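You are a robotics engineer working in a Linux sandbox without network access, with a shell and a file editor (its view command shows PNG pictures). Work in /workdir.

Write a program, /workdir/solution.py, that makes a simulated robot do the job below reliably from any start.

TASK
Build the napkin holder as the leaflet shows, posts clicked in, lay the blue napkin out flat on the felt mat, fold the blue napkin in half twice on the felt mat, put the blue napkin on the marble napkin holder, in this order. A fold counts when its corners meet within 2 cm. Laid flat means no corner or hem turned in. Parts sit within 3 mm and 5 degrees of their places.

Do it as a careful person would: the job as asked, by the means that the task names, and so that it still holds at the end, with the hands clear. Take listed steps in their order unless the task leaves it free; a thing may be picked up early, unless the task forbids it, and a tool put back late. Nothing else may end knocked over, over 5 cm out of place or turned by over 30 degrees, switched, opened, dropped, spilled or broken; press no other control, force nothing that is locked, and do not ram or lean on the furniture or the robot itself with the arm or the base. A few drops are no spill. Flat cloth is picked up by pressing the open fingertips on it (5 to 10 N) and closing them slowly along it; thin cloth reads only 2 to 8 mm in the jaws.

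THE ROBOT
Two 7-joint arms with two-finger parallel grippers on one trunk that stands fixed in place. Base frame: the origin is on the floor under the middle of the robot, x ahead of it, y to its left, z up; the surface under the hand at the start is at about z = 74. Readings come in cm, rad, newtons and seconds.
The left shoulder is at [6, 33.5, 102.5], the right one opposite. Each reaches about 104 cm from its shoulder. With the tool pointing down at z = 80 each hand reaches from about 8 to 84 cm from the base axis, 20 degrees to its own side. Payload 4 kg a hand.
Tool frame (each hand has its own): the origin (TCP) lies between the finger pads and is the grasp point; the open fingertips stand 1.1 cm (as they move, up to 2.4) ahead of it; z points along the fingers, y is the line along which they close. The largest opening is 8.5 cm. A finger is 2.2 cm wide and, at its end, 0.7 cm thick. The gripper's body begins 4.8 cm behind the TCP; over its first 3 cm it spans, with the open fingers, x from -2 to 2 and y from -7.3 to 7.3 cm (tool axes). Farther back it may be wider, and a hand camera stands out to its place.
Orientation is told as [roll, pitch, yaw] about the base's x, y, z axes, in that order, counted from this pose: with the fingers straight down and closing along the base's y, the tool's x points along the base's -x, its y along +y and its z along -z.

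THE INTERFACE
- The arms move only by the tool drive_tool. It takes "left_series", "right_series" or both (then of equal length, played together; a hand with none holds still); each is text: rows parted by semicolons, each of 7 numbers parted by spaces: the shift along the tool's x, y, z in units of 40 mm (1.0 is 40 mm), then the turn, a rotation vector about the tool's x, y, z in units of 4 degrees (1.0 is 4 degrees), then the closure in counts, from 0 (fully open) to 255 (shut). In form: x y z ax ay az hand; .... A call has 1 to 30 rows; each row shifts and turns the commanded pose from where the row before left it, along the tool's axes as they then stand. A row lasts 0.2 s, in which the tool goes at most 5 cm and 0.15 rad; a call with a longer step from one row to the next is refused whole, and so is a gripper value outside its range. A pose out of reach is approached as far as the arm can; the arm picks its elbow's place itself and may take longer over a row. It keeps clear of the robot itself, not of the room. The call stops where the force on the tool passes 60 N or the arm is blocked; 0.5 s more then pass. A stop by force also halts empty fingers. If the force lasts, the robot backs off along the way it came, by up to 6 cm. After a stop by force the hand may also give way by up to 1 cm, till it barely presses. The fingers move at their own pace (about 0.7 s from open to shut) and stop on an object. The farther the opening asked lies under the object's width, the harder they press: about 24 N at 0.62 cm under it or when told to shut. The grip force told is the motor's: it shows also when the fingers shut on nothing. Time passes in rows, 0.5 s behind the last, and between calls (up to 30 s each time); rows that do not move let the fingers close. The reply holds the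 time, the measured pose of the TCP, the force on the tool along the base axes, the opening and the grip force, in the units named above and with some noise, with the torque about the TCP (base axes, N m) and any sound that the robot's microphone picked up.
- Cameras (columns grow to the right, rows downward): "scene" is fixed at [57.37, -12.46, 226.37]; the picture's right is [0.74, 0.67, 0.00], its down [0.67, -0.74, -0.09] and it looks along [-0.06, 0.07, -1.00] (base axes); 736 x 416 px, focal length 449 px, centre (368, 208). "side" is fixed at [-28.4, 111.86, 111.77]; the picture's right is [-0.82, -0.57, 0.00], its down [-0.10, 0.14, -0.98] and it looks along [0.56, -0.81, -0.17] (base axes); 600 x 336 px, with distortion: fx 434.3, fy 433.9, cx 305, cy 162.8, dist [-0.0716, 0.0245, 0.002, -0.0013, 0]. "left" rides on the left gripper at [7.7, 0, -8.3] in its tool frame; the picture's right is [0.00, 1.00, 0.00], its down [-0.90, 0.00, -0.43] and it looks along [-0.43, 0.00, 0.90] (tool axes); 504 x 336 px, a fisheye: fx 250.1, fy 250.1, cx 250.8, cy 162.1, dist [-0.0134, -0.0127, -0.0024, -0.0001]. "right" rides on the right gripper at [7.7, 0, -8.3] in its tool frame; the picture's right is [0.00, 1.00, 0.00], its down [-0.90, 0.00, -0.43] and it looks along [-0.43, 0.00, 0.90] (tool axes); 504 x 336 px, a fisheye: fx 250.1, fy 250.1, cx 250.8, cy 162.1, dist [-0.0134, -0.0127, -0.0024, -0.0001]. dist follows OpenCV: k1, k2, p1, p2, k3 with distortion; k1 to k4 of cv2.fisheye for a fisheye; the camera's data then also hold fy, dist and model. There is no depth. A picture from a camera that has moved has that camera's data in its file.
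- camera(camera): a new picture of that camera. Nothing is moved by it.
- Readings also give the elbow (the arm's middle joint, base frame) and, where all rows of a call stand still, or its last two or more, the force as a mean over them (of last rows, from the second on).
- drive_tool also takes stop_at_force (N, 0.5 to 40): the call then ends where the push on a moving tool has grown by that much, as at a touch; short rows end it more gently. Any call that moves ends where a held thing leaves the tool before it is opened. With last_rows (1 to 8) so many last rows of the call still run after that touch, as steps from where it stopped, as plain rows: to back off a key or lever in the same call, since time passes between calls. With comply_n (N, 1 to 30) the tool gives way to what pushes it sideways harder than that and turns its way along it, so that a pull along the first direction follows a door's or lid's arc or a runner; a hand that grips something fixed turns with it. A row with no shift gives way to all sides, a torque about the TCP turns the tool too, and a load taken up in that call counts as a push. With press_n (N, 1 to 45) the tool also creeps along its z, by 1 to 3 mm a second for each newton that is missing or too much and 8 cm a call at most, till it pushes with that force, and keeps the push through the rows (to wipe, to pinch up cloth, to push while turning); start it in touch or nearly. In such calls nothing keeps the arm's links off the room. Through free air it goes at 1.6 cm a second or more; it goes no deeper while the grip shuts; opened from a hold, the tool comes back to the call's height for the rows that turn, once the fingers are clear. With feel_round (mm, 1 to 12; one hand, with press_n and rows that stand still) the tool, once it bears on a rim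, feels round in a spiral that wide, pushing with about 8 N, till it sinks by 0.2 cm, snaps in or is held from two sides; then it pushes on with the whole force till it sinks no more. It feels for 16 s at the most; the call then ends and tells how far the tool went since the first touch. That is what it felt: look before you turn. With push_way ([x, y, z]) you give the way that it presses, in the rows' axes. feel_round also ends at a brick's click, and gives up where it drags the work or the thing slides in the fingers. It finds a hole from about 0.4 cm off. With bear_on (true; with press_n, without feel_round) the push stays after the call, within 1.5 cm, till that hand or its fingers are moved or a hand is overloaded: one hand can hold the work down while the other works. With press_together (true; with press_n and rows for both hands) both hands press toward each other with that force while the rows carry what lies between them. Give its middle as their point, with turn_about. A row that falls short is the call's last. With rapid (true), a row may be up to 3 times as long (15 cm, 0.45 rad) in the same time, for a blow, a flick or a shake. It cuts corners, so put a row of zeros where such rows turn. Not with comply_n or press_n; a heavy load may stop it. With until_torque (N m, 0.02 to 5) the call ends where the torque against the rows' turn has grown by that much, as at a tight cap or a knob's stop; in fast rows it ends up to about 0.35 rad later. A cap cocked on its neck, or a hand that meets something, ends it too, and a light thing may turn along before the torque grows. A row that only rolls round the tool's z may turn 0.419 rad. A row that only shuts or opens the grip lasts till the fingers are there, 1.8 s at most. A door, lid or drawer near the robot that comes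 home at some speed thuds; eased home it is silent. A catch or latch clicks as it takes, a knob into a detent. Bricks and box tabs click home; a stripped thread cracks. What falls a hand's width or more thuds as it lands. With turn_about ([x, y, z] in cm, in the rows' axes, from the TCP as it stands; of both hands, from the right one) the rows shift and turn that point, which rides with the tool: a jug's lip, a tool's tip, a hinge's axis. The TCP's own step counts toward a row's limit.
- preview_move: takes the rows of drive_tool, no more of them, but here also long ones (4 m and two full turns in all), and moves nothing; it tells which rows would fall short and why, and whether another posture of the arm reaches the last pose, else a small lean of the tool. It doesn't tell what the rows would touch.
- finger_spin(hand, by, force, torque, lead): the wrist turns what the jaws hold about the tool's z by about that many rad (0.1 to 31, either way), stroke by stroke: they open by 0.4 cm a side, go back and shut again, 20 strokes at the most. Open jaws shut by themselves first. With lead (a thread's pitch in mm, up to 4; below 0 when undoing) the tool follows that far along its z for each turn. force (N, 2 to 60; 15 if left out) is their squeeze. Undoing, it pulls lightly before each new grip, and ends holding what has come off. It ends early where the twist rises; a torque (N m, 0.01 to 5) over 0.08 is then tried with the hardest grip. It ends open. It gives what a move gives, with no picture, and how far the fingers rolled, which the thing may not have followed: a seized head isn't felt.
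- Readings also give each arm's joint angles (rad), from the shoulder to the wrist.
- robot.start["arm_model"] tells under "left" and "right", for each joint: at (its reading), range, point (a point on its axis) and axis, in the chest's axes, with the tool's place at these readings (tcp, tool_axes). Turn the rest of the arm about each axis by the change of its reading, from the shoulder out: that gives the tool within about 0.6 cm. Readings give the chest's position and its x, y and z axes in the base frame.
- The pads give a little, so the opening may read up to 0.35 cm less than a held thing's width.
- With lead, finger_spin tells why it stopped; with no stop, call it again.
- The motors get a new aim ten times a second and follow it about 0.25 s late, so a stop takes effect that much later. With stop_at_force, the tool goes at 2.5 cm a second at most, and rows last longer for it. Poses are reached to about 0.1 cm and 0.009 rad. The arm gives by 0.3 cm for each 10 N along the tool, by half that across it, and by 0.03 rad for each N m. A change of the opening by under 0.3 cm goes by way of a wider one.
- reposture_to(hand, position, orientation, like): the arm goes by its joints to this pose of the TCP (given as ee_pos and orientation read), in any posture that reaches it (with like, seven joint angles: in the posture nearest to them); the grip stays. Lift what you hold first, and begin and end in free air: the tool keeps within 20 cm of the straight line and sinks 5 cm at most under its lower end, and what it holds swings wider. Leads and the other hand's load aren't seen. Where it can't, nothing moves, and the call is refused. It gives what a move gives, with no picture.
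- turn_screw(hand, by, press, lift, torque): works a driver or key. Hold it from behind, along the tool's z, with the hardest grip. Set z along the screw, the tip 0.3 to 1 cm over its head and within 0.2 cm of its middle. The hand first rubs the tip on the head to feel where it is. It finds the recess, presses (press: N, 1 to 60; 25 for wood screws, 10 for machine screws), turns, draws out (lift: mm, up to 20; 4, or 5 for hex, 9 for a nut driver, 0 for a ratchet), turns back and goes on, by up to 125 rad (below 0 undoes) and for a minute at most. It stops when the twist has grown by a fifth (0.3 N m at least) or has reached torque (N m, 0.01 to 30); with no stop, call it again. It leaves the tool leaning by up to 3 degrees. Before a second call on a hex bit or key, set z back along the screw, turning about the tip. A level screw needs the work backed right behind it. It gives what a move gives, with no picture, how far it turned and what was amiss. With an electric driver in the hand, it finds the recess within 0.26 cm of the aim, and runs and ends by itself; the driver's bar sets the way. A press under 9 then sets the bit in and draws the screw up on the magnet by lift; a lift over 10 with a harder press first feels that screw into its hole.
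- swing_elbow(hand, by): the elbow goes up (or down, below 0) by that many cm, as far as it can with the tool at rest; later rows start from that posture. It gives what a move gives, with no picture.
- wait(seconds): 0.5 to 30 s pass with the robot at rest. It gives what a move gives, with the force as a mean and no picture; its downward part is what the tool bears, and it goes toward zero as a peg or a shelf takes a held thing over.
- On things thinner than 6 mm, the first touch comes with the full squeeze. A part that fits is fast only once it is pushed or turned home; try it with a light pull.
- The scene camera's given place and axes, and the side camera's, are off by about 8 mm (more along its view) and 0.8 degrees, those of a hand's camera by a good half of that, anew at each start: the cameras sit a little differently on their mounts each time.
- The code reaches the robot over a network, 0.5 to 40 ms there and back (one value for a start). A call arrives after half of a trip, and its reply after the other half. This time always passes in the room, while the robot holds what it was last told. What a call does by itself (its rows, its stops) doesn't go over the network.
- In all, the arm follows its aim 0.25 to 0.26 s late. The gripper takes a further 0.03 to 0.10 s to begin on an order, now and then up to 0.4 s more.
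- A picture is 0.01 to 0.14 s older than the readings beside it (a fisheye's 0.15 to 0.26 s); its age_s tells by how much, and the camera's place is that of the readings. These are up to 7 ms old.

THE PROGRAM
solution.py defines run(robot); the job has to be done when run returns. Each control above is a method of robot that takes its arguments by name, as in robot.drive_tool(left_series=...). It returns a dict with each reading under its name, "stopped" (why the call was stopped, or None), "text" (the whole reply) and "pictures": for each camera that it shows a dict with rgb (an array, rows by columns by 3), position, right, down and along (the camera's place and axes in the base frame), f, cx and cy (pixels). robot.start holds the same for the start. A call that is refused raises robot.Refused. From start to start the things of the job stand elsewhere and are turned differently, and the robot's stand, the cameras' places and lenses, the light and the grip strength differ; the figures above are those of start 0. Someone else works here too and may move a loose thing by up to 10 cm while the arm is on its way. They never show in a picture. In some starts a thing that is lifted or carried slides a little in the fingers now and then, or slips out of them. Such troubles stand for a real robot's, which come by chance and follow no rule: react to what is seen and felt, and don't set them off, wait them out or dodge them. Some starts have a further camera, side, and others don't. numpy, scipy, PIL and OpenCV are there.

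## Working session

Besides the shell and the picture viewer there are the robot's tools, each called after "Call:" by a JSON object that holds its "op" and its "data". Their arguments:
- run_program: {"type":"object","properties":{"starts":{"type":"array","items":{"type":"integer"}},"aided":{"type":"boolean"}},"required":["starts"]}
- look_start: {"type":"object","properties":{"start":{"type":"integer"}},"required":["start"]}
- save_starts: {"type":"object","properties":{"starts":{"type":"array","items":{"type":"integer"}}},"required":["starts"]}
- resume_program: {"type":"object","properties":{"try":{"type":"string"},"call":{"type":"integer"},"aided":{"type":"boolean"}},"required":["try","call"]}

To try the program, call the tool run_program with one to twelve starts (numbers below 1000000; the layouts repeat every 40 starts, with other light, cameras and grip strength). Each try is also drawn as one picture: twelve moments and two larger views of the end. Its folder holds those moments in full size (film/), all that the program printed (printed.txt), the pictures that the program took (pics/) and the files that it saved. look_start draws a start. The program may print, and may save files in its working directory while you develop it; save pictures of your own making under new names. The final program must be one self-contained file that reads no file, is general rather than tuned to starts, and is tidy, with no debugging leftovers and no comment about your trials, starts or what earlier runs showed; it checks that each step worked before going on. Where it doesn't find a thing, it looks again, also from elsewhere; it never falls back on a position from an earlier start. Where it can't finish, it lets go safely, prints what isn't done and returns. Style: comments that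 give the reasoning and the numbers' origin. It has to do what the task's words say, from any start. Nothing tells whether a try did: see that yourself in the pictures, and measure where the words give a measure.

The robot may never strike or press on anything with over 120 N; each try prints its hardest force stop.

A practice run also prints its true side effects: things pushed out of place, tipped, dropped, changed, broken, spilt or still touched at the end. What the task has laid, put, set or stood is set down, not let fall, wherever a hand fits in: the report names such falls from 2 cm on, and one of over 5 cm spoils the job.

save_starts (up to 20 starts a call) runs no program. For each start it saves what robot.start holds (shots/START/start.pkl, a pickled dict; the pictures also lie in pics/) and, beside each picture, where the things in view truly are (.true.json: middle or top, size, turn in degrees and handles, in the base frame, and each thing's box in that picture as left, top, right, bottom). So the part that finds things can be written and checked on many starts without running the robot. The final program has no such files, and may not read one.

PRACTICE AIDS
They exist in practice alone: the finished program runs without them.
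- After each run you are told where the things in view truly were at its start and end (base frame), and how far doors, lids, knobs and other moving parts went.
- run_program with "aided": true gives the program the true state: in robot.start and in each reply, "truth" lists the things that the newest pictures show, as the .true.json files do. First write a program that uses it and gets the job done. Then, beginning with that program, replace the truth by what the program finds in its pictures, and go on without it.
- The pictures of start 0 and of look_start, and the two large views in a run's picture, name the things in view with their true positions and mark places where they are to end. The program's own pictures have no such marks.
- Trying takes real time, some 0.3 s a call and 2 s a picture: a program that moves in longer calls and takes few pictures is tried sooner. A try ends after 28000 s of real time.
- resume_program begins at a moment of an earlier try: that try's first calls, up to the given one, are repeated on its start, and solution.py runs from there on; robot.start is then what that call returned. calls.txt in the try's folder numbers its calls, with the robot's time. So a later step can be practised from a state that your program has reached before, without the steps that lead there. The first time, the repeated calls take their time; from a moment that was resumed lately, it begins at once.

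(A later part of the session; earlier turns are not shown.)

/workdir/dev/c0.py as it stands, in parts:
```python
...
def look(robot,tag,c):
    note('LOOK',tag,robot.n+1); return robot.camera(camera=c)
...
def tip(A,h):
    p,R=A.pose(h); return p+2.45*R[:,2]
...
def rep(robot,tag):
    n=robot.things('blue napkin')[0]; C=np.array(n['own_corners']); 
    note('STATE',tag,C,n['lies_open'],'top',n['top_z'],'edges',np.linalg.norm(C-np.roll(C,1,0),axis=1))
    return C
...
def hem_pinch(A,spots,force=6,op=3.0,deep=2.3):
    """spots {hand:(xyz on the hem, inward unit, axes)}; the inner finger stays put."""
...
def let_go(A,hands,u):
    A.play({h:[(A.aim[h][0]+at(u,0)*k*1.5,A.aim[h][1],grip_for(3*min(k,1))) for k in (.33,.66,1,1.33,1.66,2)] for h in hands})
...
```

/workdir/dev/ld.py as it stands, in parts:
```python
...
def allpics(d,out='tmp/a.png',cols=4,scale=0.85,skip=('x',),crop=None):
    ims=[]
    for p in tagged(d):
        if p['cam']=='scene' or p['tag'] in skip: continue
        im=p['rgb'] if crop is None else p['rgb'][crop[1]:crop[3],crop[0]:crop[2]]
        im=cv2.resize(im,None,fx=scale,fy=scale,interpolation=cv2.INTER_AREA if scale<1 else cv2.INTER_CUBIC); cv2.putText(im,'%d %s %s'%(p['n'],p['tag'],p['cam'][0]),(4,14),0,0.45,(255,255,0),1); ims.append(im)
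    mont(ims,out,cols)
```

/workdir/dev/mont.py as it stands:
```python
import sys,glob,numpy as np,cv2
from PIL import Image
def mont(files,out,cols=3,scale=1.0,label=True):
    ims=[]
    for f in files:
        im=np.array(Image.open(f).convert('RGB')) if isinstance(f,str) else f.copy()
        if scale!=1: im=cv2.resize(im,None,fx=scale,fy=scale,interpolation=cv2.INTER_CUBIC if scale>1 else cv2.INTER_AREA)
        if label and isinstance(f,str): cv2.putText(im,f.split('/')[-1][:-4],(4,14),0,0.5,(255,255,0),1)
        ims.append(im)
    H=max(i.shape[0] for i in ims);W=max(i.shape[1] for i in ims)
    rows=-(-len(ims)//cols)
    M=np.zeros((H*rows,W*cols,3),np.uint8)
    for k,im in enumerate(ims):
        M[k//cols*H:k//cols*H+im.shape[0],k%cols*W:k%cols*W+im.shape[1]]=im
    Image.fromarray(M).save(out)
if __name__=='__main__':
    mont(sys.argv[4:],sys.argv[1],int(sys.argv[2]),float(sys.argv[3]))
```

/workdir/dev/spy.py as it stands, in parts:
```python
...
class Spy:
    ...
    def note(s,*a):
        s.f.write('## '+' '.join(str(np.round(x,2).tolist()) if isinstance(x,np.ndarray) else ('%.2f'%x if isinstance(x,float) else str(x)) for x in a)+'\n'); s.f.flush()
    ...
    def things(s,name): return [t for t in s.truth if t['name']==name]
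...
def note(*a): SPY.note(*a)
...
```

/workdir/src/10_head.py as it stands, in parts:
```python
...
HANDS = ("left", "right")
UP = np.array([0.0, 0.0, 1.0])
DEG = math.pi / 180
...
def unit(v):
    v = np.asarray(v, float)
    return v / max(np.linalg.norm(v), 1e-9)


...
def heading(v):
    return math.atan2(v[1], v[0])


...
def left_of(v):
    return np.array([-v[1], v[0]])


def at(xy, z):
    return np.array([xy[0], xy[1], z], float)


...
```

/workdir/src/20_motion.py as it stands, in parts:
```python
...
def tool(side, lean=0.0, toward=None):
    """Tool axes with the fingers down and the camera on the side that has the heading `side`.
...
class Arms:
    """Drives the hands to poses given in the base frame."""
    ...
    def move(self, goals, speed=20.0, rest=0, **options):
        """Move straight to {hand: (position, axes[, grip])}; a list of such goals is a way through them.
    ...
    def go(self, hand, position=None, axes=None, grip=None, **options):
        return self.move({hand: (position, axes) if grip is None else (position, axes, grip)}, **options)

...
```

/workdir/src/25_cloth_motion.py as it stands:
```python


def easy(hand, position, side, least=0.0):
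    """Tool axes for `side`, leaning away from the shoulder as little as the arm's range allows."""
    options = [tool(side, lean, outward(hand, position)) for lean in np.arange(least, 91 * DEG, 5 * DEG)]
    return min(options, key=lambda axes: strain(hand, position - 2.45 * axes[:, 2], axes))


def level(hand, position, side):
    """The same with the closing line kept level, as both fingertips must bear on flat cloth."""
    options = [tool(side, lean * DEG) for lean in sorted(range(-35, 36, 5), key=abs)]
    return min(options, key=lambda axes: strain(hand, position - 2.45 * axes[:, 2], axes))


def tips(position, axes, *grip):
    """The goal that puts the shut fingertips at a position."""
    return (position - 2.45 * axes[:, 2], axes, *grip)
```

```bash
cd /workdir && cat src/30_vision.py dev/spy.py dev/c0.py
```

```text
# ---------------------------------------------------------------------------------------------
# Cameras
# ---------------------------------------------------------------------------------------------

CAMERA_IN_TOOL = np.array([7.7, 0.0, -8.3])


def tip_ahead(opening):
    """How far the fingertips stand ahead of the TCP (felt by touching the table)."""
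    return float(np.interp(opening, [0.0, 3.0, 4.5, 6.5, 8.5], [2.45, 2.45, 2.25, 1.8, 1.1]))


class Grid:
    """A level raster over the table: rows run along x, columns along y."""

    def __init__(self, middle, half, step):
        half = np.broadcast_to(half, 2)
        self.low, self.step = np.asarray(middle[:2], float) - half, step
        self.shape = tuple(int(2 * h / step) + 1 for h in half)

    def points(self):
        return self.place(np.indices(self.shape).transpose(1, 2, 0))

    def place(self, cell):
        return self.low + np.asarray(cell) * self.step

    def cell(self, xy):
        return (np.asarray(xy)[..., :2] - self.low) / self.step

    def sample(self, image, xy):
        cell = self.cell(xy)
        return ndimage.map_coordinates(image.astype(np.float32), [cell[..., 0], cell[..., 1]], order=1)

    def blur(self, image, sigma):
        return cv2.GaussianBlur(image.astype(np.float32), (0, 0), sigma / self.step)


class View:
    """One picture of a hand camera, with the geometry that belongs to it."""

    def __init__(self, picture, pose, opening, mount=np.zeros(6), balance=np.ones(3)):
        self.picture, self.pose, self.opening = picture, pose, opening
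        self.rgb = picture["rgb"].astype(np.float32) * np.float32(balance)
        self.focal = np.array([picture["f"], picture.get("fy", picture["f"])])
        self.centre = np.array([picture["cx"], picture["cy"]])
        self.dist = np.array(picture["dist"], float)
        self.remount(mount)
        self.clear = self._clear_pixels()

    def remount(self, mount):
        """Apply the camera's error on its mount: a shift and a turn in the camera's own axes."""
        axes = np.array([self.picture[k] for k in ("right", "down", "along")], float).T
        self.origin = np.array(self.picture["position"], float) + axes @ mount[:3]
        self.axes = axes @ turn(mount[3:])

    def _spread(self, angle):
        k, square = self.dist, angle * angle
        return 1 + square * (k[0] + square * (k[1] + square * (k[2] + square * k[3])))

    def project(self, points):
        local = (np.asarray(points, float) - self.origin) @ self.axes
        side = np.maximum(np.hypot(local[..., 0], local[..., 1]), 1e-9)
        angle = np.minimum(np.arctan2(side, local[..., 2]), 1.5)
        return local[..., :2] * (angle * self._spread(angle) / side)[..., None] * self.focal + self.centre

    def ray(self, pixels):
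        flat = (np.asarray(pixels, float) - self.centre) / self.focal
        radius = np.maximum(np.linalg.norm(flat, axis=-1), 1e-9)
        angle = radius
        for _ in range(6):
            angle = radius / self._spread(angle)
        return np.concatenate([flat * (np.sin(angle) / radius)[..., None], np.cos(angle)[..., None]], -1) @ self.axes.T

    def on_plane(self, pixels, z):
        ray = self.ray(pixels)
        return (self.origin + ray * ((z - self.origin[2]) / ray[..., 2])[..., None])[..., :2]

    def _clear_pixels(self):
        """The pixels inside the lens's circle that the hand's own fingers leave free."""
        clear = np.zeros(self.rgb.shape[:2], np.uint8)
        cv2.circle(clear, tuple(int(c) for c in self.centre), int(0.99 * self.focal[0]), 1, -1)
        gap, tip = self.opening / 2, tip_ahead(self.opening)
        pad = [(1.3, gap - 0.15, tip + 0.2), (1.3, gap + 1.0, tip + 0.2), (1.3, gap + 1.9, tip - 1.8),
               (1.3, gap - 0.15, tip - 4.0), (1.3, gap + 2.1, tip - 4.0)]
        links = [(1.9, gap - 0.3, tip - 3.4), (1.9, gap + 3.0, tip - 3.2), (2.0, 7.4, tip - 5.0),
                 (2.0, 7.4, -8.5), (2.0, 0.6, -8.5)]
        for part in (pad, links):
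            for side in (-1, 1):
                corners = np.array([(x * front, y * side, z) for x, y, z in part for front in (-1, 1)])
                pixels = self.project(self.pose[0] + corners @ self.pose[1].T)
                cv2.fillConvexPoly(clear, cv2.convexHull(np.round(pixels).astype(np.int32)), 0)
        clear[-16:] = 0  # the gripper's body
        return clear

    def flatten(self, image, grid, z):
        """An image of this view as seen from straight above on the level z, and where it is known."""
        points = grid.points()
        pixels = self.project(np.dstack([points, np.full(grid.shape, z)])).astype(np.float32)
        flat = cv2.remap(image, pixels[..., 0], pixels[..., 1], cv2.INTER_LINEAR, borderMode=cv2.BORDER_REPLICATE)
        return flat, cv2.remap(self.clear, pixels[..., 0], pixels[..., 1], cv2.INTER_NEAREST) > 0

    def brass(self):
        """Yellowness: about 1 on lit brass, 0 on grey things and on the red-brown wood."""
        red, green, blue = self.rgb.transpose(2, 0, 1)
        return np.clip((1.5 * green - blue - 0.5 * red) / 45, -0.2, 1.3)

    def blue(self):
        """Blueness: over 0.5 on the napkin, in its shadows too."""
        red, green, blue = cv2.GaussianBlur(self.rgb, (0, 0), 0.5).transpose(2, 0, 1)
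        return np.clip((blue - 0.7 * red - 0.3 * green - 2) / (0.16 * (red + green + blue) + 10), -1, 2)


def peak(score):
    """The highest place of a score map, between its cells, and its value."""
    cell = np.array(np.unravel_index(np.argmax(score), score.shape))
    place = cell.astype(float)
    for axis in (0, 1):
        if 0 < cell[axis] < score.shape[axis] - 1:
            step = np.eye(2, dtype=int)[axis]
            before, here, after = score[tuple(cell - step)], score[tuple(cell)], score[tuple(cell + step)]
            place[axis] += 0.5 * (after - before) / max(2 * here - before - after, 1e-9)
    return place, float(score[tuple(cell)])


def calibrate(views, middle):
    """The camera's error on its mount, from views of the felt with the hand turned and raised.

    The felt's speckle lies on a known level, so a patch must land on the same spot in all views.
    Returns the mount error and the median misfit that is left.
    """
    grid, mount, patch = Grid(middle, 19.0, 0.1), np.zeros(6), 16
    misfit = math.inf
    for search in (18, 4):
        flats = []
        for view in views:
            view.remount(mount)
            grey, known = view.flatten(view.rgb.mean(2), grid, MAT_Z)
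            other = view.flatten(np.maximum(view.brass(), view.blue()), grid, MAT_Z)[0] > 0.35
            speckle = grid.blur(grey, 0.08) - grid.blur(grey, 0.4)
            flats.append((speckle, ndimage.minimum_filter(known & ~other, 2 * patch + 9, mode="constant")))
        pairs, reach = [], patch + search
        for a in range(len(views)):
            for b in range(a):
                places = []
                for i in range(reach, grid.shape[0] - reach, 20):
                    for j in range(reach, grid.shape[1] - reach, 20):
                        if flats[a][1][i, j] and flats[b][1][i, j]:
                            found, score = peak(cv2.matchTemplate(
                                flats[b][0][i - reach:i + reach + 1, j - reach:j + reach + 1],
                                flats[a][0][i - patch:i + patch + 1, j - patch:j + patch + 1], cv2.TM_CCOEFF_NORMED))
                            if score > 0.45:
                                places.append([at(grid.place(c), MAT_Z) for c in ((i, j), found + (i, j) - search)])
                if len(places) > 5:
                    places = np.array(places)
                    pairs.append((views[a], views[a].project(places[:, 0]), views[b], views[b].project(places[:, 1])))
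        if len(pairs) < 3:
            return np.zeros(6), math.inf

        def gaps(trial):
            for view in views:
                view.remount(trial)
            apart = [one.on_plane(p, MAT_Z) - two.on_plane(q, MAT_Z) for one, p, two, q in pairs]
            return np.r_[np.concatenate(apart).ravel(), trial / np.repeat([0.5, 0.01], 3) * 0.03]

        fit = least_squares(gaps, mount, loss="soft_l1", f_scale=0.04, x_scale=np.repeat([1.0, 0.03], 3))
        mount, misfit = fit.x, float(np.median(np.abs(fit.fun)))
    for view in views:
        view.remount(mount)
    return mount, misfit


def felt_balance(views, middle):
    """Gains that make the felt a neutral grey, so that colours mean the same in any light."""
    grid = Grid(middle, 17.0, 0.5)
    colours = []
    for view in views:
        flat, known = view.flatten(view.picture["rgb"], grid, MAT_Z)
        colours.append(flat[known])
    colour = np.median(np.concatenate(colours), axis=0)
    return colour.mean() / colour


# ---- development only ----
import time, pickle, json
class Spy:
    def __init__(s, robot):
        s.r=robot; s.start=robot.start; s.Refused=robot.Refused; s.f=open('log.txt','w'); s.n=0; s.pics=[]; s.truth=robot.start.get('truth'); s.t0=time.time(); s.state=robot.start
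        global SPY; SPY=s
    def note(s,*a):
        s.f.write('## '+' '.join(str(np.round(x,2).tolist()) if isinstance(x,np.ndarray) else ('%.2f'%x if isinstance(x,float) else str(x)) for x in a)+'\n'); s.f.flush()
    def __getattr__(s, name):
        fn=getattr(s.r,name)
        def call(**kw):
            t=time.time(); s.n+=1
            try: r=fn(**kw)
            except s.Refused as e:
                s.note('REFUSED',name,e); raise
            if 'truth' in r: s.truth=r['truth']
            if name=='camera':
                p=dict(r['pictures'][kw['camera']]); p.pop('rgb')
                s.pics.append(dict(n=s.n,cam=kw['camera'],pic=p,state={k:v for k,v in s.state.items() if k not in('pictures','text','truth','arm_model')},truth=r.get('truth'),rgb=cv2.imencode('.png',r['pictures'][kw['camera']]['rgb'])[1]))
                nap=[t for t in r.get('truth',[]) if t['name']=='blue napkin']
                s.f.write('%d pic#%d %s %s\n'%(s.n,len(s.pics)-1,kw['camera'],(nap[0]['own_corners'],nap[0]['lies_open']) if nap else ''))
            elif 'clock' in r:
                s.state=r
                hs=[h for h in HANDS if h+'_series' in kw or kw.get('hand')==h] or HANDS
                o={k:v for k,v in kw.items() if 'series' not in k and k not in('hand','position','orientation','like')}
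                extra=[l for l in r['text'].split('\n') if not l.startswith(('clock','left_','right_','chest','left joints','right joints'))]
                s.f.write('%d %.1f (%.0f) %s %s'%(s.n,r['clock'],time.time()-s.t0,name[:5],o or ''))
                for h in hs:
                    q=r[h+'_joint angles']
                    s.f.write(' | %s %s %s F%s o%.2f/%.0f e%.0f,%.0f q%.1f,%.1f,%.1f,%.1f'%(h[0].upper(),r[h+'_ee_pos'],np.round(np.degrees(r[h+'_orientation']),1).tolist(),r[h+'_ft_force'],r[h+'_opening'],r[h+'_grasp_force'],r[h+'_elbow'][1],r[h+'_elbow'][2],q[2],q[4],q[5],q[6]))
                s.f.write(' '+' / '.join(extra).replace('the force on the tool changed by as much as was asked','FORCE').split('; the commanded')[0][:170]+'\n')
            s.f.flush()
            return r
        return call
    def things(s,name): return [t for t in s.truth if t['name']==name]
    def done(s):
        pickle.dump(s.pics,open('pics.pkl','wb'))
def note(*a): SPY.note(*a)
def run(robot):
    s=Spy(robot)
    try: main(s)
    except Exception:
        import traceback; s.note(traceback.format_exc()); print(traceback.format_exc()[-600:])
    finally: s.done()
def setup(robot,A,cal=True):
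    H='right'
    homes={'right':np.array([45,-14,106.]),'left':np.array([45,24,106.])}
    A.move({h:(homes[h],turn(UP*(outward(h,homes[h])-outward(h,A.position(h))))@A.pose(h)[1]) for h in HANDS})
    A.move({h:(homes[h],tool(0,20*DEG)) for h in HANDS})
    A.straighten('right',0.25); A.straighten('left',0.0)
    look(robot,'over','right');look(robot,'over','left');look(robot,'over','scene')
    hx,hy,_=robot.things('marble napkin holder')[0]['top']; mx,my,_=robot.things('felt mat')[0]['top']
    if cal:
        A.go('left',[40,45,106])
        for side,z,lean in ((-60,96,0),(0,86,20),(70,86,0),(140,92,10)):
            S=tool(side*DEG,lean*DEG); cam=S@[7.7,0,-8.3]; al=S@[-.27,0,.96]
            hit=cam+al*((z+cam[2]-74.5)/-al[2])
            A.go(H,at(np.array([mx,my])-hit[:2],z),S); look(robot,'cal',H); A.wait(0.5); look(robot,'cal2',H)
    for side in (-1,1):
        look(robot,'x','scene')
        for _ in range(2):
            r=sorted([t for t in robot.things('brass rail') if t['centre'][2]<75.5],key=lambda t:t['centre'][1])[0]
            a=wrap(r['yaw']*DEG,math.pi); c=np.array(r['centre'][:2])
            A.go(H,at(c,86),tool(a),grip_for(4.0)); look(robot,'x',H)
        A.go(H,at(c,77.15),speed=12); A.go(H,grip=255)
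        A.shift(H,UP*10)
        g=np.array([hx,hy+side*4])
        A.go(H,at(g,87),tool(0)); A.go(H,at(g,78.4),speed=12); A.go(H,grip=grip_for(3.0)); A.shift(H,UP*15)
    A.move({h:(homes[h],tool(0,20*DEG),0) for h in HANDS})
    note('SETUP DONE',robot.n)
def look(robot,tag,c):
    note('LOOK',tag,robot.n+1); return robot.camera(camera=c)
def nap(robot):
    return np.array(robot.things('blue napkin')[0]['own_corners'])
def tip(A,h):
    p,R=A.pose(h); return p+2.45*R[:,2]
def pinch(A,spots,opening=4.0,force=7,above=6):
    """spots {hand:(xyz,side)}"""
    ax={h:level(h,p,s) for h,(p,s) in spots.items()}
    A.move({h:tips(p+UP*above,ax[h],grip_for(opening)) for h,(p,s) in spots.items()})
    for h,(p,s) in spots.items():
        A.go(h,*tips(p+UP*1.2,ax[h]),speed=10,stop_at_force=None) if False else A.go(h,*tips(p+UP*min(above,1.5),ax[h]),speed=10)
        A.go(h,*tips(p-UP*1.0,ax[h]),speed=3,stop_at_force=4)
        pos,axes=A.aim[h]
        A.play({h:[(pos,axes,int(g)) for g in np.r_[grip_for(opening),grip_for(opening),np.linspace(grip_for(opening),255,8)]]},press_n=force)
def carry(A,ways,speed=15,**o):
    """ways: list of {hand:(tip position,side)}"""
    return A.move([{h:tips(np.array(p,float),easy(h,np.array(p,float),s)) for h,(p,s) in w.items()} for w in ways],speed=speed,**o)
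def overview(robot,A,h,xy,tag,z=108):
    p=at(xy,z); A.go(h,p,tool(0,20*DEG),0,rest=1); look(robot,tag,h)
def rep(robot,tag):
    n=robot.things('blue napkin')[0]; C=np.array(n['own_corners']); 
    note('STATE',tag,C,n['lies_open'],'top',n['top_z'],'edges',np.linalg.norm(C-np.roll(C,1,0),axis=1))
    return C
def pinch2(A,spots,force=6):
    """spots {hand:(xyz of the middle,axes,opening,drift)}"""
    A.move({h:tips(p+UP*5,ax,grip_for(o)) for h,(p,ax,o,d) in spots.items()})
    A.move({h:tips(p+UP*1.2,ax) for h,(p,ax,o,d) in spots.items()},speed=10)
    for h,(p,ax,o,d) in spots.items(): A.go(h,*tips(p-UP*0.8,ax),speed=3,stop_at_force=3)
    ks=np.r_[0,0,np.linspace(0,1,6)]
    A.play({h:[(A.aim[h][0]+at(d,0)*k,A.aim[h][1],grip_for(o*(1-k))) for k in ks] for h,(p,ax,o,d) in spots.items()},press_n=force)
def hem_pinch(A,spots,force=6,op=3.0,deep=2.3):
    """spots {hand:(xyz on the hem, inward unit, axes)}; the inner finger stays put."""
    P={h:p+at(u,0)*(deep-op/2) for h,(p,u,ax) in spots.items()}
    A.move({h:tips(P[h]+UP*5,ax,grip_for(op)) for h,(p,u,ax) in spots.items()})
    A.move({h:tips(P[h]+UP*1.3,ax) for h,(p,u,ax) in spots.items()},speed=10)
    for h,(p,u,ax) in spots.items(): A.go(h,*tips(P[h]-UP*0.8,ax),speed=3,stop_at_force=3)
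    ks=np.r_[0,0,np.linspace(0,1,9)[1:]]
    A.play({h:[(A.aim[h][0]+at(u,0)*k*op/2*0.9,A.aim[h][1],grip_for(op*(1-k))) for k in ks] for h,(p,u,ax) in spots.items()},press_n=force)
    A.move({h:(A.aim[h][0]+UP*0.35,None) for h in spots},rest=2)
def let_go(A,hands,u):
    A.play({h:[(A.aim[h][0]+at(u,0)*k*1.5,A.aim[h][1],grip_for(3*min(k,1))) for k in (.33,.66,1,1.33,1.66,2)] for h in hands})
def sides(C):
    o=np.argsort(C[:,0]); near=sorted(C[o[:2]].tolist(),key=lambda c:c[1]); far=sorted(C[o[2:]].tolist(),key=lambda c:c[1])
    return {'right':np.array(near[0][:2]),'left':np.array(near[1][:2])},{'right':np.array(far[0][:2]),'left':np.array(far[1][:2])}
```

```bash
cd /workdir && cat dev/c1.py dev/c6.py dev/c7.py dev/ld.py dev/lg.sh
```

```text
def main(robot):
    A=Arms(robot); setup(robot,A)
    look(robot,'x','scene')
    mx,my,_=robot.things('felt mat')[0]['top']; n=robot.things('blue napkin')[0]
    c=np.array(n['centre'][:2]); L,R='left','right'; D=DEG
    A.go(R,[40,-30,106])
    # heap
    S=tool(-90*D); A.go(L,at(c,88),S,grip_for(4.5)); look(robot,'heap',L)
    A.go(L,at(c,76),speed=4,stop_at_force=3)
    A.go(L,grip=255,rest=2); look(robot,'heap_gripped',L)
    x=mx-6; sd=-60*D
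    carry(A,[{L:(at(c,95),sd)},{L:(at((x,my+15),120),sd)},{L:(at((x,my-14),120),sd)}],speed=20,rest=3); look(robot,'hang1','scene')
    h=120-nap(robot)[:,2].min(); note('hang',h)
    carry(A,[{L:(at((x,my-14),74.5+h+1),sd)}]+[{L:(at((x,my-14+k*(h+6)),74.5+(h+1)*(1-k)+2*k),sd)} for k in (.25,.5,.75,1)])
    overview(robot,A,R,(x-6,my-10),'laid1',100); look(robot,'x','scene')
    P=tip(A,L); C=nap(robot); k=np.argmax(np.linalg.norm(C-P,axis=1)); a=C[k]
    d=norm((a-P)[:2]); u=unit((P-a)[:2]); note('d',d,k)
    pinch(A,{R:(at(a[:2]+u*1.8,74.5),heading(-u))}); look(robot,'pinchedA',R)
    d-=2.5
    def two(xx,z,d,yc=my+3): return {R:(at((xx,yc-d/2),z),-90*D),L:(at((xx,yc+d/2),z),-90*D if False else 0)}
    def two(xx,z,d,yc=my+3): return {R:(at((xx,yc-d/2),z),-90*D),L:(at((xx,yc+d/2),z),sd)}
    carry(A,[two(x,95,d-3),two(mx-17,112,d-3)],speed=20,rest=2)
    carry(A,[two(mx-17,112,d+6)],speed=2.5,stop_at_force=2.5); d=norm(tip(A,L)-tip(A,R)); note('stretched',d)
    d-=0.7
    look(robot,'hang2','scene'); look(robot,'hang2',R)
    h=112-nap(robot)[:,2].min(); note('hang',h)
    carry(A,[two(mx-17,74.5+h+1,d)]+[two(mx-17+k*(h+4),74.5+(h+1)*(1-k)+1*k,d) for k in (.25,.5,.75,1)])
    A.go(L,grip=grip_for(4.5),rest=1); A.shift(L,UP*12)
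    overview(robot,A,L,(mx-14,my+5),'laid2',104); look(robot,'x','scene')
    C=nap(robot); a=tip(A,R); j=np.argmin(C[:,0]); b=C[j]; d=norm((a-b)[:2]); note('d',d,k,j)
    u=unit((C.mean(0)-b)[:2]); e=unit((a-b)[:2]); nrm=left_of(e); nrm*=np.sign(nrm@u)
    sd=heading(-e); 
    pinch(A,{L:(at(b[:2]+(e+nrm)*1.5,74.5),wrap(sd,math.pi) )}); look(robot,'pinchedB',L)
    d-=2; s0=wrap(sd,math.pi); sd=90*D if wrap(heading(-e)-s0,2*math.pi)**2<0.1 else -90*D
    A.move({h:(A.aim[h][0]+UP*15,None) for h in HANDS})
    carry(A,[two(mx+10,114,d-3,my)],speed=15,rest=2)
    carry(A,[two(mx+10,114,d+6,my)],speed=2.5,stop_at_force=2.5); d=norm(tip(A,L)-tip(A,R)); note('stretched',d)
    d-=0.7
    look(robot,'hang3','scene'); look(robot,'hang3',R)
    h=114-nap(robot)[:,2].min(); note('hang',h)
    carry(A,[two(mx+21,74.5+h+1,d,my)]+[two(mx+21-k*(h+4),74.5+(h+1)*(1-k)+0.7*k,d,my) for k in (.25,.5,.75,1)])
    look(robot,'down3',R);look(robot,'down3',L)
    A.move({h:(None,None,grip_for(4.5)) for h in HANDS},rest=1); A.move({h:(A.aim[h][0]+UP*12,None) for h in HANDS})
    A.go(R,[40,-30,106],tool(0))
    overview(robot,A,L,(mx-10,my),'laid3',104); look(robot,'x','scene')
    print(nap(robot).tolist(),robot.things('blue napkin')[0]['lies_open'])
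def main(robot):
    A=Arms(robot); L,R='left','right'; D=DEG
    look(robot,'x','scene'); mx,my,_=robot.things('felt mat')[0]['top']
    sg={L:1,R:-1}; C=rep(robot,'begin'); near,far=sides(C)
    u=unit(far[L]+far[R]-near[L]-near[R]); v=left_of(u); sd={h:heading(v*sg[h]) for h in HANDS}
    P={h:near[h]-v*sg[h]*1.2 for h in HANDS}
    A.move({h:(at(P[h],95),tool(sd[h])) for h in HANDS})
    hem_pinch(A,{h:(at(P[h],74.5),u,tool(sd[h])) for h in HANDS})
    for h in HANDS: look(robot,'pinched',h)
    rep(robot,'pinched')
    P={h:tip(A,h)[:2] for h in HANDS}
    Q={h:far[h]-u*1.9-v*sg[h]*1.7 for h in HANDS}
    ways=[{h:(at(P[h]+(Q[h]-P[h])*k,74.5+z),sd[h]) for h in HANDS} for k,z in ((.04,3),(.25,8),(.5,10),(.75,5),(.92,1.5),(1,.55))]
    carry(A,ways,speed=10)
    let_go(A,HANDS,u)
    A.move({h:(A.aim[h][0]+UP*6-at(u,0)*2,None) for h in HANDS},rest=2)
    for h in HANDS: look(robot,'up',h)
    C=rep(robot,'f1'); note('F1 AT',robot.n)
    # drag toward the robot
    mid={h:far[h]-u*17.2-v*sg[h]*4 for h in HANDS}
    A.move({h:tips(at(mid[h],80),tool(sd[h]),255) for h in HANDS})
    A.move({h:tips(at(mid[h],76.0),tool(sd[h])) for h in HANDS},speed=10)
    for h in HANDS: A.shift(h,-UP*2,speed=3,stop_at_force=3)
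    for h in HANDS: look(robot,'pressed',h)
    A.move({h:(A.aim[h][0]-at(u,0)*15,None) for h in HANDS},speed=6,press_n=4)
    A.move({h:(A.aim[h][0]+UP*10,None) for h in HANDS})
    A.move({R:([40,-30,100],tool(0)),L:([mx-18,my,100],tool(0,20*D),0)},rest=2); look(robot,'dragged',L)
    C=rep(robot,'dragged'); note('DRAGGED AT',robot.n)
    fold2(robot,A,C,mx,my)
def fold2(robot,A,C,mx,my):
    L,R='left','right'; D=DEG
    o=np.argsort(C[:,1]); rt=C[o[:2],:2].mean(0); lf=C[o[2:],:2].mean(0)
    u=unit(rt-lf); w=left_of(u); sd=heading(w)
    P={R:lf-w*1.3,L:lf-w*16.7}; Q={R:rt-w*1.3-u*1.9,L:rt-w*16.7-u*1.9}
    ax={R:tool(sd,15*D),L:tool(sd,28*D)}
    A.move({h:tips(at(P[h],88),ax[h]) for h in HANDS})
    hem_pinch(A,{h:(at(P[h]+w*0.7*0,74.85 if h==R else 75.1),u,ax[h]) for h in HANDS})
    for h in HANDS: look(robot,'pinched2',h)
    rep(robot,'pinched2')
    P={h:tip(A,h) for h in HANDS}
    A.move([{h:tips(at(P[h][:2]+(Q[h]-P[h][:2])*k,P[h][2]-0.3+z),ax[h]) for h in HANDS} for k,z in ((.04,3),(.25,8),(.5,10),(.75,5),(.92,1.5),(1,.65))],speed=10)
    for h in HANDS: look(robot,'down2',h)
    rep(robot,'down2')
    let_go(A,HANDS,u)
    A.move({h:(A.aim[h][0]+UP*6-at(u,0)*2,None) for h in HANDS},rest=2)
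    for h in HANDS: look(robot,'up2',h)
    A.move({L:([40,25,100],tool(0)),R:([mx-18,my-8,94],tool(0,20*D),0)},rest=2); look(robot,'f2',R)
    C=rep(robot,'f2'); note('F2 AT',robot.n)
def main(robot):
    A=Arms(robot); L,R='left','right'; D=DEG
    look(robot,'x','scene'); mx,my,_=robot.things('felt mat')[0]['top']
    C=rep(robot,'begin')
    def nudge(h,p,by,f,tag):
        ax=tool(0,10*D)
        A.go(h,*tips(at(p,80),ax,255)); A.go(h,*tips(at(p,76.2),ax),speed=10)
        A.shift(h,-UP*2,speed=2,stop_at_force=2)
        A.shift(h,at(by,0),speed=2,press_n=f); look(robot,tag,h)
        A.shift(h,UP*5,rest=2); look(robot,tag+' up',h); rep(robot,tag)
    nudge(R,np.array([76.,-15.5]),np.array([0,-1.4]),2,'side')
    nudge(L,np.array([74.,15.]),np.array([-3,0.3]),2,'back')
    nudge(R,np.array([75.5,-15.5]),np.array([-2,0]),5,'back5')
    nudge(R,np.array([73.5,-15.5]),np.array([2,0]),1,'fwd1')
    sg={L:1,R:-1}; sd={L:90*D,R:-90*D}
    mid={L:np.array([62.5,12.]),R:np.array([63.2,-15.])}
    A.move({h:tips(at(mid[h],80),tool(sd[h]),255) for h in HANDS})
    A.move({h:tips(at(mid[h],76.0),tool(sd[h])) for h in HANDS},speed=10)
    for h in HANDS: A.shift(h,-UP*2,speed=3,stop_at_force=3)
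    for h in HANDS: look(robot,'pressed',h)
    A.move({h:(A.aim[h][0]-(16,0,0),None) for h in HANDS},speed=6,press_n=4)
    A.move({h:(A.aim[h][0]+UP*10,None) for h in HANDS})
    A.move({R:([40,-30,100],tool(0)),L:([mx-18,my,100],tool(0,20*D),0)},rest=2); look(robot,'dragged',L)
    C=rep(robot,'dragged'); note('DRAGGED AT',robot.n)
import pickle,cv2,glob,sys,numpy as np
sys.path.insert(0,'/workdir/dev')
from mont import mont
def load(d):
    P=pickle.load(open(d+'/pics.pkl','rb'))
    for p in P:
        p['rgb']=cv2.imdecode(p['rgb'],1); p['pic']['rgb']=p['rgb']
    return P
def show(d,ns,out='tmp/a.png',cols=3,scale=1,crop=None):
    P=load(d); ims=[]
    for p in P:
        if ns is None or p['n'] in ns:
            im=p['rgb'].copy()
            if crop: im=im[crop[1]:crop[3],crop[0]:crop[2]]
            if im.shape[1]>504: im=cv2.resize(im,(504,int(im.shape[0]*504/im.shape[1])),interpolation=cv2.INTER_AREA)
            im=cv2.resize(im,None,fx=scale,fy=scale,interpolation=cv2.INTER_CUBIC if scale>=1 else cv2.INTER_AREA)
            cv2.putText(im,'%d %s'%(p['n'],p['cam']),(4,14),0,0.5,(255,255,0),1); ims.append(im)
    mont(ims,out,cols)
def tags(d):
    T={}
    for l in open(d+'/log.txt'):
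        if l.startswith('## LOOK'):
            w=l.split(); T[int(w[3])]=w[2]
    return T
def tagged(d):
    T=tags(d); P=load(d)
    for p in P: p['tag']=T.get(p['n'],'')
    return P
def sheet(dirs,want,out='tmp/a.png',scale=0.62,cols=None):
    ims=[]
    for d in dirs:
        P=tagged(d)
        for w in want:
            tag,cam,k=(w.split(':')+['',''])[:3]
            Q=[p for p in P if p['tag']==tag and (not cam or p['cam']==cam)]
            im=Q[int(k or 0)]['rgb'].copy() if len(Q)>int(k or 0) else np.zeros((336,504,3),np.uint8)
            if im.shape[1]>504: im=np.ascontiguousarray(im[40:376,116:620]) if im.shape[0]>400 else np.ascontiguousarray(im[:,48:552])
            im=cv2.resize(im,None,fx=scale,fy=scale,interpolation=cv2.INTER_AREA if scale<1 else cv2.INTER_CUBIC)
            cv2.putText(im,d.split('start')[-1]+' '+w,(4,14),0,0.45,(255,255,0),1); ims.append(im)
    mont(ims,out,cols or len(want))
def allpics(d,out='tmp/a.png',cols=4,scale=0.85,skip=('x',),crop=None):
    ims=[]
    for p in tagged(d):
        if p['cam']=='scene' or p['tag'] in skip: continue
        im=p['rgb'] if crop is None else p['rgb'][crop[1]:crop[3],crop[0]:crop[2]]
        im=cv2.resize(im,None,fx=scale,fy=scale,interpolation=cv2.INTER_AREA if scale<1 else cv2.INTER_CUBIC); cv2.putText(im,'%d %s %s'%(p['n'],p['tag'],p['cam'][0]),(4,14),0,0.45,(255,255,0),1); ims.append(im)
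    mont(ims,out,cols)
#!/bin/bash
grep -v -e LOOK -e pic# /workdir/runs/$1/log.txt | sed -E 's/ e-?[0-9]+,[0-9]+ q[-0-9.,]+//g; s/head pan, tilt: \[[^]]*\]//' | cut -c1-${2:-215}
```

```bash
cd /workdir && python - <<'E'
import re
s=open('dev/ld.py').read()
s=s.replace("w=l.split(); T[int(w[3])]=w[2]","w=l.split(); T[int(w[-1])]='_'.join(w[2:-1])")
open('dev/ld.py','w').write(s)
E
python -c "
import sys; sys.path.insert(0,'dev')
from ld import *
allpics('runs/015_start1',cols=4,scale=0.7)
"; grep STATE runs/015_start1/log.txt | cut -c1-220; cat dev/e2.py; cat runs/015_start1/printed.txt | head -20
```

```text
## STATE begin [[80.7, 17.3, 75.9], [78.4, -17.5, 75.3], [78.3, -18.9, 74.7], [77.0, 17.7, 74.6]] 0.46 top 77.30 edges [3.94, 34.88, 1.53, 36.62]
## STATE side [[80.5, 17.0, 75.8], [78.4, -18.8, 75.2], [78.3, -18.9, 74.7], [77.0, 17.7, 74.6]] 0.48 top 76.40 edges [3.77, 35.87, 0.52, 36.62]
## STATE back [[77.9, 17.9, 75.9], [78.7, -18.2, 75.3], [78.3, -18.9, 74.6], [77.0, 17.7, 74.6]] 0.48 top 76.30 edges [1.59, 36.11, 1.07, 36.62]
## STATE back5 [[78.2, 17.8, 75.9], [77.1, -18.4, 75.4], [78.3, -18.9, 74.7], [77.0, 17.7, 74.6]] 0.48 top 76.30 edges [1.77, 36.22, 1.48, 36.62]
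## STATE fwd1 [[78.2, 17.8, 75.9], [79.2, -17.8, 75.4], [78.3, -18.9, 74.6], [77.0, 17.7, 74.6]] 0.48 top 76.30 edges [1.77, 35.62, 1.63, 36.62]
## STATE dragged [[62.2, 18.1, 75.9], [63.4, -17.5, 75.4], [63.9, -18.1, 74.7], [61.0, 18.0, 74.6]] 0.49 top 76.20 edges [1.77, 35.62, 1.05, 36.22]
def main(robot):
    A=Arms(robot); H='right'
    def look(tag,c=H):
        note('LOOK',tag,robot.n+1); return robot.camera(camera=c)
    def inhand(name,tag):
        p,R=A.pose(H)
        T=robot.things(name)
        if not T: note('INHAND',tag,'none'); return
        t=min(T,key=lambda t:norm(np.array(t['centre'])-p))
        note('INHAND',tag,np.array(t['centre'])-p,'tilt',t['tilt'],'yaw',t['yaw'],'o',A.opening(H))
    homes={'right':np.array([45,-14,106.]),'left':np.array([45,24,106.])}
    A.move({h:(homes[h],turn(UP*(outward(h,homes[h])-outward(h,A.position(h))))@A.pose(h)[1]) for h in HANDS})
    A.move({h:(homes[h],tool(0,20*DEG)) for h in HANDS})
    A.straighten('right',0.25); A.straighten('left',0.0)
    look('over');look('over','left');look('over','scene')
    hx,hy,_=robot.things('marble napkin holder')[0]['top']; mx,my,_=robot.things('felt mat')[0]['top']
    for side,z,lean in ((-60,96,0),(0,86,20),(70,86,0),(140,92,10)):
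        S=tool(side*DEG,lean*DEG); cam=S@[7.7,0,-8.3]; al=S@[-.27,0,.96]
        hit=cam+al*((z+cam[2]-74.5)/-al[2])
        A.go(H,at(np.array([mx,my])-hit[:2],z),S); look('cal')
    A.go(H,[hx,hy-3,100],tool(90*DEG)); look('holder')
    G=tool(125*DEG,-15*DEG)
    A.go(H,[hx+14,hy+2,96],tool(125*DEG,0),grip_for(8.5)); look('posts')
    A.go(H,[hx+17,hy-6,96],tool(90*DEG,0),grip_for(8.5)); look('posts')
    socks=[(-11.75,-11.75),(-11.75,11.75),(11.75,11.75),(11.75,-11.75)]
    for i,s in enumerate(socks):
        look('x','scene')
        T=robot.things('marble napkin holder')[0]; hx,hy,_=T['top']
        sd=60 if s[0]<0 else 125
        s=np.array(s)+(hx,hy)
        for _ in range(2):
            c=sorted([t['centre'] for t in robot.things('brass post') if t['centre'][2]<78.6 and t['tilt']<10],key=lambda c:-c[1])[0]
            A.go(H,at(c,88),G,grip_for(3.0)); look('post_hover')
        A.settle(H,at(c,85),G); look('post_near')
        A.go(H,at(c,78.8),G,speed=8); look('post_around')
        A.go(H,grip=255,rest=1); look('post_gripped'); inhand('brass post','gripped')
        A.shift(H,UP*10,speed=8); look('post_lifted'); inhand('brass post','lifted')
        S=tool(sd*DEG,-15*DEG)
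        A.go(H,at(s,89),S); look('sock_hover'); inhand('brass post','hover')
        A.settle(H,at(s,85),S); look('sock_near'); inhand('brass post','near')
        A.go(H,at(s,79.3),S,speed=3,stop_at_force=6); look('inserted'); inhand('brass post','inserted')
        if i%2: 
            A.shift(H,UP*0.4,speed=0.5,stop_at_force=3,rest=2); note('pulled')
        A.go(H,grip=grip_for(3.0),rest=1); A.shift(H,UP*10); look('post_done')
        t=min(robot.things('brass post'),key=lambda t:norm(np.array(t['centre'][:2])-s)); note('POST',np.array(t['centre'])-at(s,0),t['tilt'])
    A.go(H,[hx,hy-3,100],tool(90*DEG)); look('holder_posts')
    for side in (-1,1):
        A.go(H,[mx-8,my-8,102],tool(0,20*DEG),0); look('rails'); look('x','scene')
        for _ in range(2):
            r=sorted([t for t in robot.things('brass rail') if t['centre'][2]<76],key=lambda t:t['centre'][1])[0]
            a=wrap(r['yaw']*DEG,math.pi); c=np.array(r['centre'][:2])+way(a)*3.2
            A.go(H,at(c-way(a)*8,90),tool(a),grip_for(3.0)); look('rail_hover')
        A.go(H,at(c-way(a)*17,84),tool(a)); look('rail_back')
        A.go(H,at(c,84),tool(a)); look('rail_front')
        r=sorted([t for t in robot.things('brass rail') if t['centre'][2]<76],key=lambda t:norm(np.array(t['centre'][:2])-c))[0]
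        a=wrap(r['yaw']*DEG,math.pi); c=np.array(r['centre'][:2])+way(a)*3.2
        A.settle(H,at(c,79),tool(a))
        A.go(H,at(c,77.15),speed=6); A.go(H,grip=255,rest=1); look('rail_gripped'); inhand('brass rail','gripped')
        A.shift(H,UP*12,speed=10); look('rail_lifted'); inhand('brass rail','lifted')
        g=np.array([hx+3.2,hy+side*11.75])
        A.go(H,at(g,89),tool(0));look('rail_above'); inhand('brass rail','above'); A.settle(H,at(g,86.4),tool(0)); look('rail_near'); inhand('brass rail','near')
        A.shift(H,-UP*2.6,speed=2,stop_at_force=10); look('rail_on'); inhand('brass rail','on')
        A.go(H,grip=grip_for(3.0),rest=1); A.shift(H,UP*8); look('rail_done')
        t=min(robot.things('brass rail'),key=lambda t:norm(np.array(t['centre'][:2])-g)); note('RAIL',np.array(t['centre'])-[hx,hy+side*11.75,0],t['tilt'],t['yaw'])
    A.go(H,[hx,hy-3,100],tool(90*DEG),0); look('holder_done')
    A.go(H,homes[H],tool(0,20*DEG)); look('over2'); look('over2','left'); look('x','scene')
```

View /workdir/tmp/a.png

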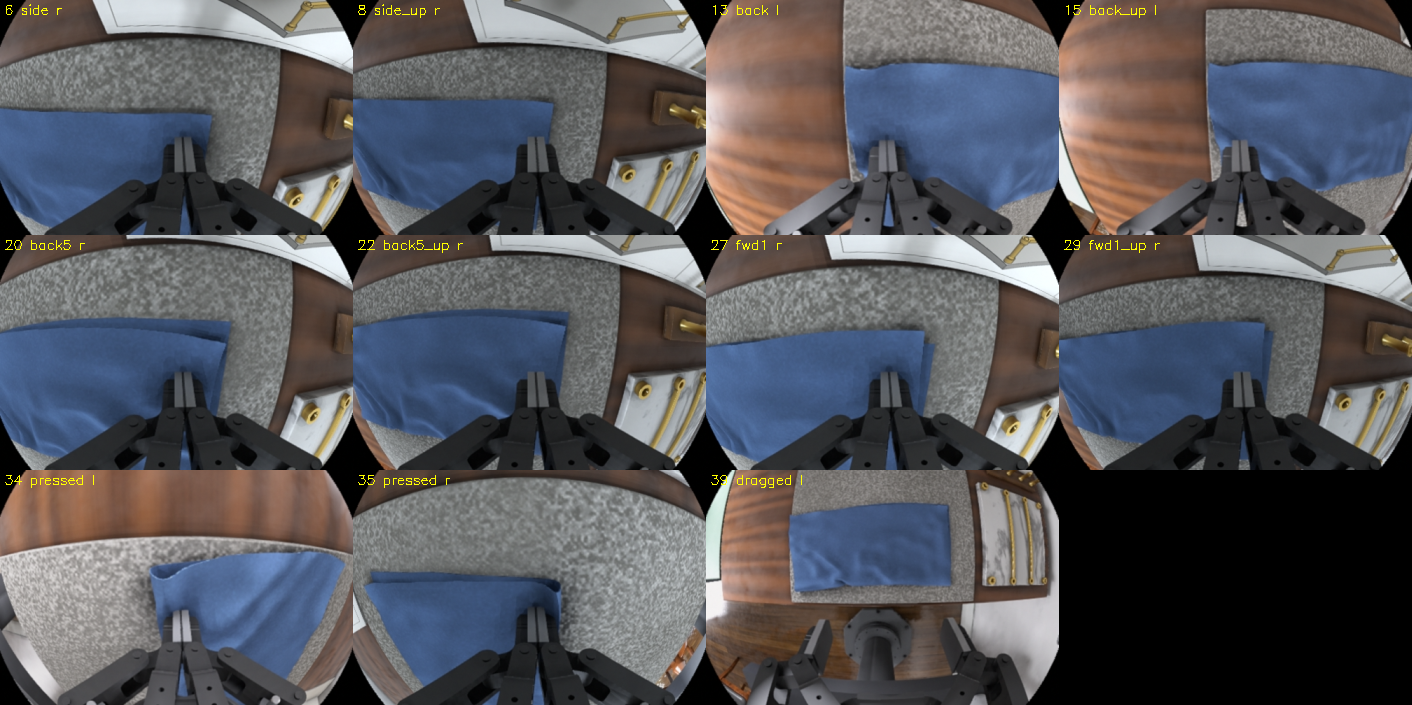

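```bash
cd /workdir && cat > dev/c8.py <<'E'
def main(robot):
    A=Arms(robot); L,R='left','right'; D=DEG
    look(robot,'x','scene'); mx,my,_=robot.things('felt mat')[0]['top']
    C=rep(robot,'begin')
    o=np.argsort(C[:,1]); rt=C[o[:2],:2].mean(0); lf=C[o[2:],:2].mean(0)
    u=unit(rt-lf); w=left_of(u); sd=heading(w)
    P={R:lf-w*1.8,L:lf-w*16.2}; Q={R:rt-w*1.8-u*1.9,L:rt-w*16.2-u*1.9}
    ax={R:tool(sd,15*D),L:tool(sd,28*D)}
    A.go(L,*tips(at(P[L],95),ax[L]))
    A.go(R,*tips(at(P[R]+(0,-20),90),ax[R]))
    A.move({h:tips(at(P[h],88),ax[h]) for h in HANDS})
    hem_pinch(A,{h:(at(P[h],74.85 if h==R else 75.1),u,ax[h]) for h in HANDS})
    for h in HANDS: look(robot,'pinched2',h)
    rep(robot,'pinched2')
    P={h:tip(A,h) for h in HANDS}
    W=[{h:tips(at(P[h][:2]+(Q[h]-P[h][:2])*k,P[h][2]-0.3+z),ax[h]) for h in HANDS} for k,z in ((.04,3),(.25,8),(.5,10),(.75,5),(.92,1.5),(1,.65))]
    A.move(W[:3],speed=10)
    look(robot,'mid2',L); look(robot,'x','scene'); rep(robot,'mid')
    A.move(W[3:],speed=10)
    for h in HANDS: look(robot,'down2',h)
    rep(robot,'down2')
    let_go(A,HANDS,u)
    A.move({h:(A.aim[h][0]+UP*6-at(u,0)*2,None) for h in HANDS},rest=2)
    for h in HANDS: look(robot,'up2',h)
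    A.go(L,[40,35,100],tool(0))
    A.go(R,[mx-18,my-8,94],tool(0,20*D),0,rest=2); look(robot,'f2',R)
    C=rep(robot,'f2'); note('F2 AT',robot.n)
E
cat > dev/b.sh <<'E'
#!/bin/bash
cd /workdir; cat src/10_head.py src/20_motion.py src/25_cloth_motion.py dev/spy.py dev/c0.py dev/$1.py > solution.py
E
chmod +x dev/b.sh; dev/b.sh c8; tail -3 runs/015_start1/calls.txt
```

```text
212 301.0 s drive_tool
213 304.4 s drive_tool
214 304.4 s camera
```

Call:
{"op": "resume_program", "data": {"try": "015_start1", "call": 213, "aided": true}}

```text
start 1: the program ran to its end; ended at 334 s after 25 calls; force stops 0; side effects: none; picture: runs/016_start1/film.png
truly, at the start (base frame, cm): brass rail middle [63.0, -22.7, 75.0], turned -171.0 degrees; brass rail middle [56.7, -2.1, 75.0], turned -150.0 degrees; brass post middle [78.1, -34.2, 78.3], turned 89.0 degrees; brass post middle [78.0, -39.7, 78.3], turned 89.0 degrees; brass post middle [77.9, -45.2, 78.3], turned 89.0 degrees; brass post middle [77.9, -50.7, 78.3], turned 89.0 degrees; blue napkin middle [71.1, 32.0, 75.9], its own corners [[64.8, 30.7, 74.3], [72.5, 20.6, 74.2], [68.6, 38.1, 77.1], [67.8, 43.5, 74.1]], 19% lying open; felt mat top [62.8, -3.0, 74.5], turned -90.0 degrees; marble napkin holder top [58.5, -40.0, 75.5], turned -90.0 degrees; napkin holder middle [58.5, -40.0, 75.4], turned -90.0 degrees; post block middle [78.0, -42.4, 74.8], turned -1.0 degrees; napkin holder leaflet middle [92.9, -33.1, 87.3], turned -93.0 degrees
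truly, at the end (base frame, cm): brass rail middle [58.4, -44.1, 76.1], turned 180.0 degrees; brass rail middle [58.4, -35.9, 76.1], turned -180.0 degrees; brass post middle [78.1, -34.2, 78.3], turned 89.0 degrees; brass post middle [78.0, -39.7, 78.3], turned 89.0 degrees; brass post middle [77.9, -45.2, 78.3], turned 89.0 degrees; brass post middle [77.9, -50.7, 78.3], turned 89.0 degrees; blue napkin middle [54.5, -9.2, 75.0], its own corners [[64.1, -18.4, 75.6], [63.7, -17.8, 74.7], [63.9, -17.9, 74.6], [51.7, -2.5, 77.1]], 25% lying open; felt mat top [62.8, -3.0, 74.5], turned -90.0 degrees; marble napkin holder top [58.5, -40.0, 75.5], turned -90.0 degrees; napkin holder middle [58.5, -40.0, 75.4], turned -90.0 degrees
```

```bash
cd /workdir && dev/lg.sh 016_start1 230; python -c "
import sys; sys.path.insert(0,'dev')
from ld import *
allpics('runs/016_start1',cols=4,scale=0.7)
"
```

```text
## STATE begin [[62.2, 18.1, 75.9], [63.4, -17.5, 75.4], [63.9, -18.1, 74.7], [61.0, 18.0, 74.6]] 0.49 top 76.20 edges [1.77, 35.62, 1.05, 36.22]
2 306.3 (3) drive  | L [44.24, 17.09, 97.19] [0.3, 28.2, -176.5] F[0.9, 0.2, 0.4] o8.49/0 
3 308.8 (5) drive  | R [59.4, -2.0, 92.53] [0.0, 14.7, -176.7] F[0.3, 0.0, -0.4] o0.02/24 
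4 310.5 (6) drive  | L [44.39, 17.14, 90.29] [0.2, 28.1, -176.5] F[1.1, 0.0, -0.7] o8.49/0 | R [59.21, 17.83, 90.43] [0.1, 14.8, -176.8] F[1.3, -0.7, 0.1] o0.02/24 
5 311.8 (8) drive  | L [44.29, 16.46, 82.48] [0.2, 28.1, -176.5] F[0.5, 0.0, 0.6] o3.04/0 | R [59.14, 17.02, 82.22] [0.0, 14.8, -176.8] F[0.4, -0.4, 0.4] o3.03/0 
6 312.7 (9) drive  | L [44.39, 16.5, 78.73] [0.2, 28.1, -176.5] F[0.0, 0.1, -0.3] o3.04/0 | R [59.22, 17.21, 78.39] [0.0, 14.8, -176.7] F[-1.1, 0.2, 0.2] o3.03/0 
7 314.3 (13) drive {'stop_at_force': 3} | L [44.38, 16.34, 77.09] [0.1, 28.0, -176.5] F[-0.8, -0.5, -0.1] o3.04/0 stopped in row 4 (left hand): FORCE
8 315.7 (18) drive {'stop_at_force': 3} | R [59.22, 17.26, 77.2] [0.0, 14.7, -176.7] F[0.2, 0.8, 1.0] o3.03/0 stopped in row 4 (right hand): FORCE
9 318.3 (29) drive {'press_n': 6} | L [44.6, 15.12, 77.18] [0.2, 28.3, -176.4] F[-0.3, 1.6, 7.9] o0.93/29 | R [59.31, 16.08, 77.23] [-0.1, 14.9, -176.8] F[-1.1, 1.6, 5.3] o0.23/5 
10 319.4 (34) drive  | L [44.55, 14.94, 77.29] [0.4, 28.2, -176.5] F[-0.5, -0.5, 0.3] o0.93/30 | R [59.32, 15.91, 77.27] [0.0, 14.8, -176.8] F[-0.4, 1.2, 2.2] o0.23/6 
## STATE pinched2 [[61.8, 16.1, 74.6], [63.4, -17.4, 75.4], [63.9, -17.9, 74.7], [60.9, 18.0, 74.6]] 0.47 top 76.60 edges [2.1, 33.55, 0.99, 36.03]
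13 322.4 (53) drive  | L [45.3, -1.14, 87.04] [-0.2, 27.9, -176.7] F[0.9, -0.4, 0.4] o0.16/6 | R [60.2, -0.27, 86.77] [-0.1, 14.8, -176.8] F[-0.6, 0.1, -0.6] o0.23/6 
## STATE mid [[62.7, -0.1, 84.1], [63.4, -17.4, 75.4], [63.9, -17.9, 74.7], [50.8, 9.8, 74.6]] 0.35 top 85.70 edges [18.16, 19.38, 0.99, 30.64]
16 325.2 (75) drive  | L [46.15, -17.0, 78.01] [-0.2, 28.1, -176.6] F[-1.2, 2.9, 6.7] o0.32/10 | R [61.04, -16.35, 77.4] [0.0, 14.9, -176.8] F[0.2, 1.1, 0.6] o0.23/6 
## STATE down2 [[63.7, -16.1, 74.9], [63.6, -17.8, 75.3], [63.9, -17.9, 74.8], [51.7, -2.5, 77.1]] 0.24 top 77.40 edges [18.27, 1.75, 0.59, 19.78]
19 327.2 (87) drive  | L [46.16, -20.02, 77.46] [-0.2, 27.7, -177.0] F[0.3, -0.4, 0.3] o2.95/0 | R [61.24, -19.17, 77.49] [0.1, 14.8, -176.9] F[-0.1, -0.8, -0.4] o3.03/0 
20 328.5 (90) drive  | L [45.98, -17.99, 83.41] [-0.2, 27.7, -177.0] F[-0.4, 0.2, 0.0] o2.95/0 | R [61.27, -17.24, 83.44] [0.1, 14.8, -176.8] F[0.2, 0.4, -0.3] o3.03/0 
23 331.9 (95) drive  | L [39.81, 35.12, 100.04] [0.2, 0.3, -179.8] F[0.3, 0.4, 0.7] o2.95/0 
24 334.0 (97) drive  | R [44.79, -10.86, 94.0] [0.2, 19.9, -179.7] F[-0.2, 0.0, 0.7] o8.53/0 
## STATE f2 [[64.1, -18.4, 75.6], [63.7, -17.8, 74.7], [63.9, -17.9, 74.6], [51.7, -2.5, 77.1]] 0.25 top 77.40 edges [20.22, 1.15, 0.24, 19.81]
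## F2 AT 25
```

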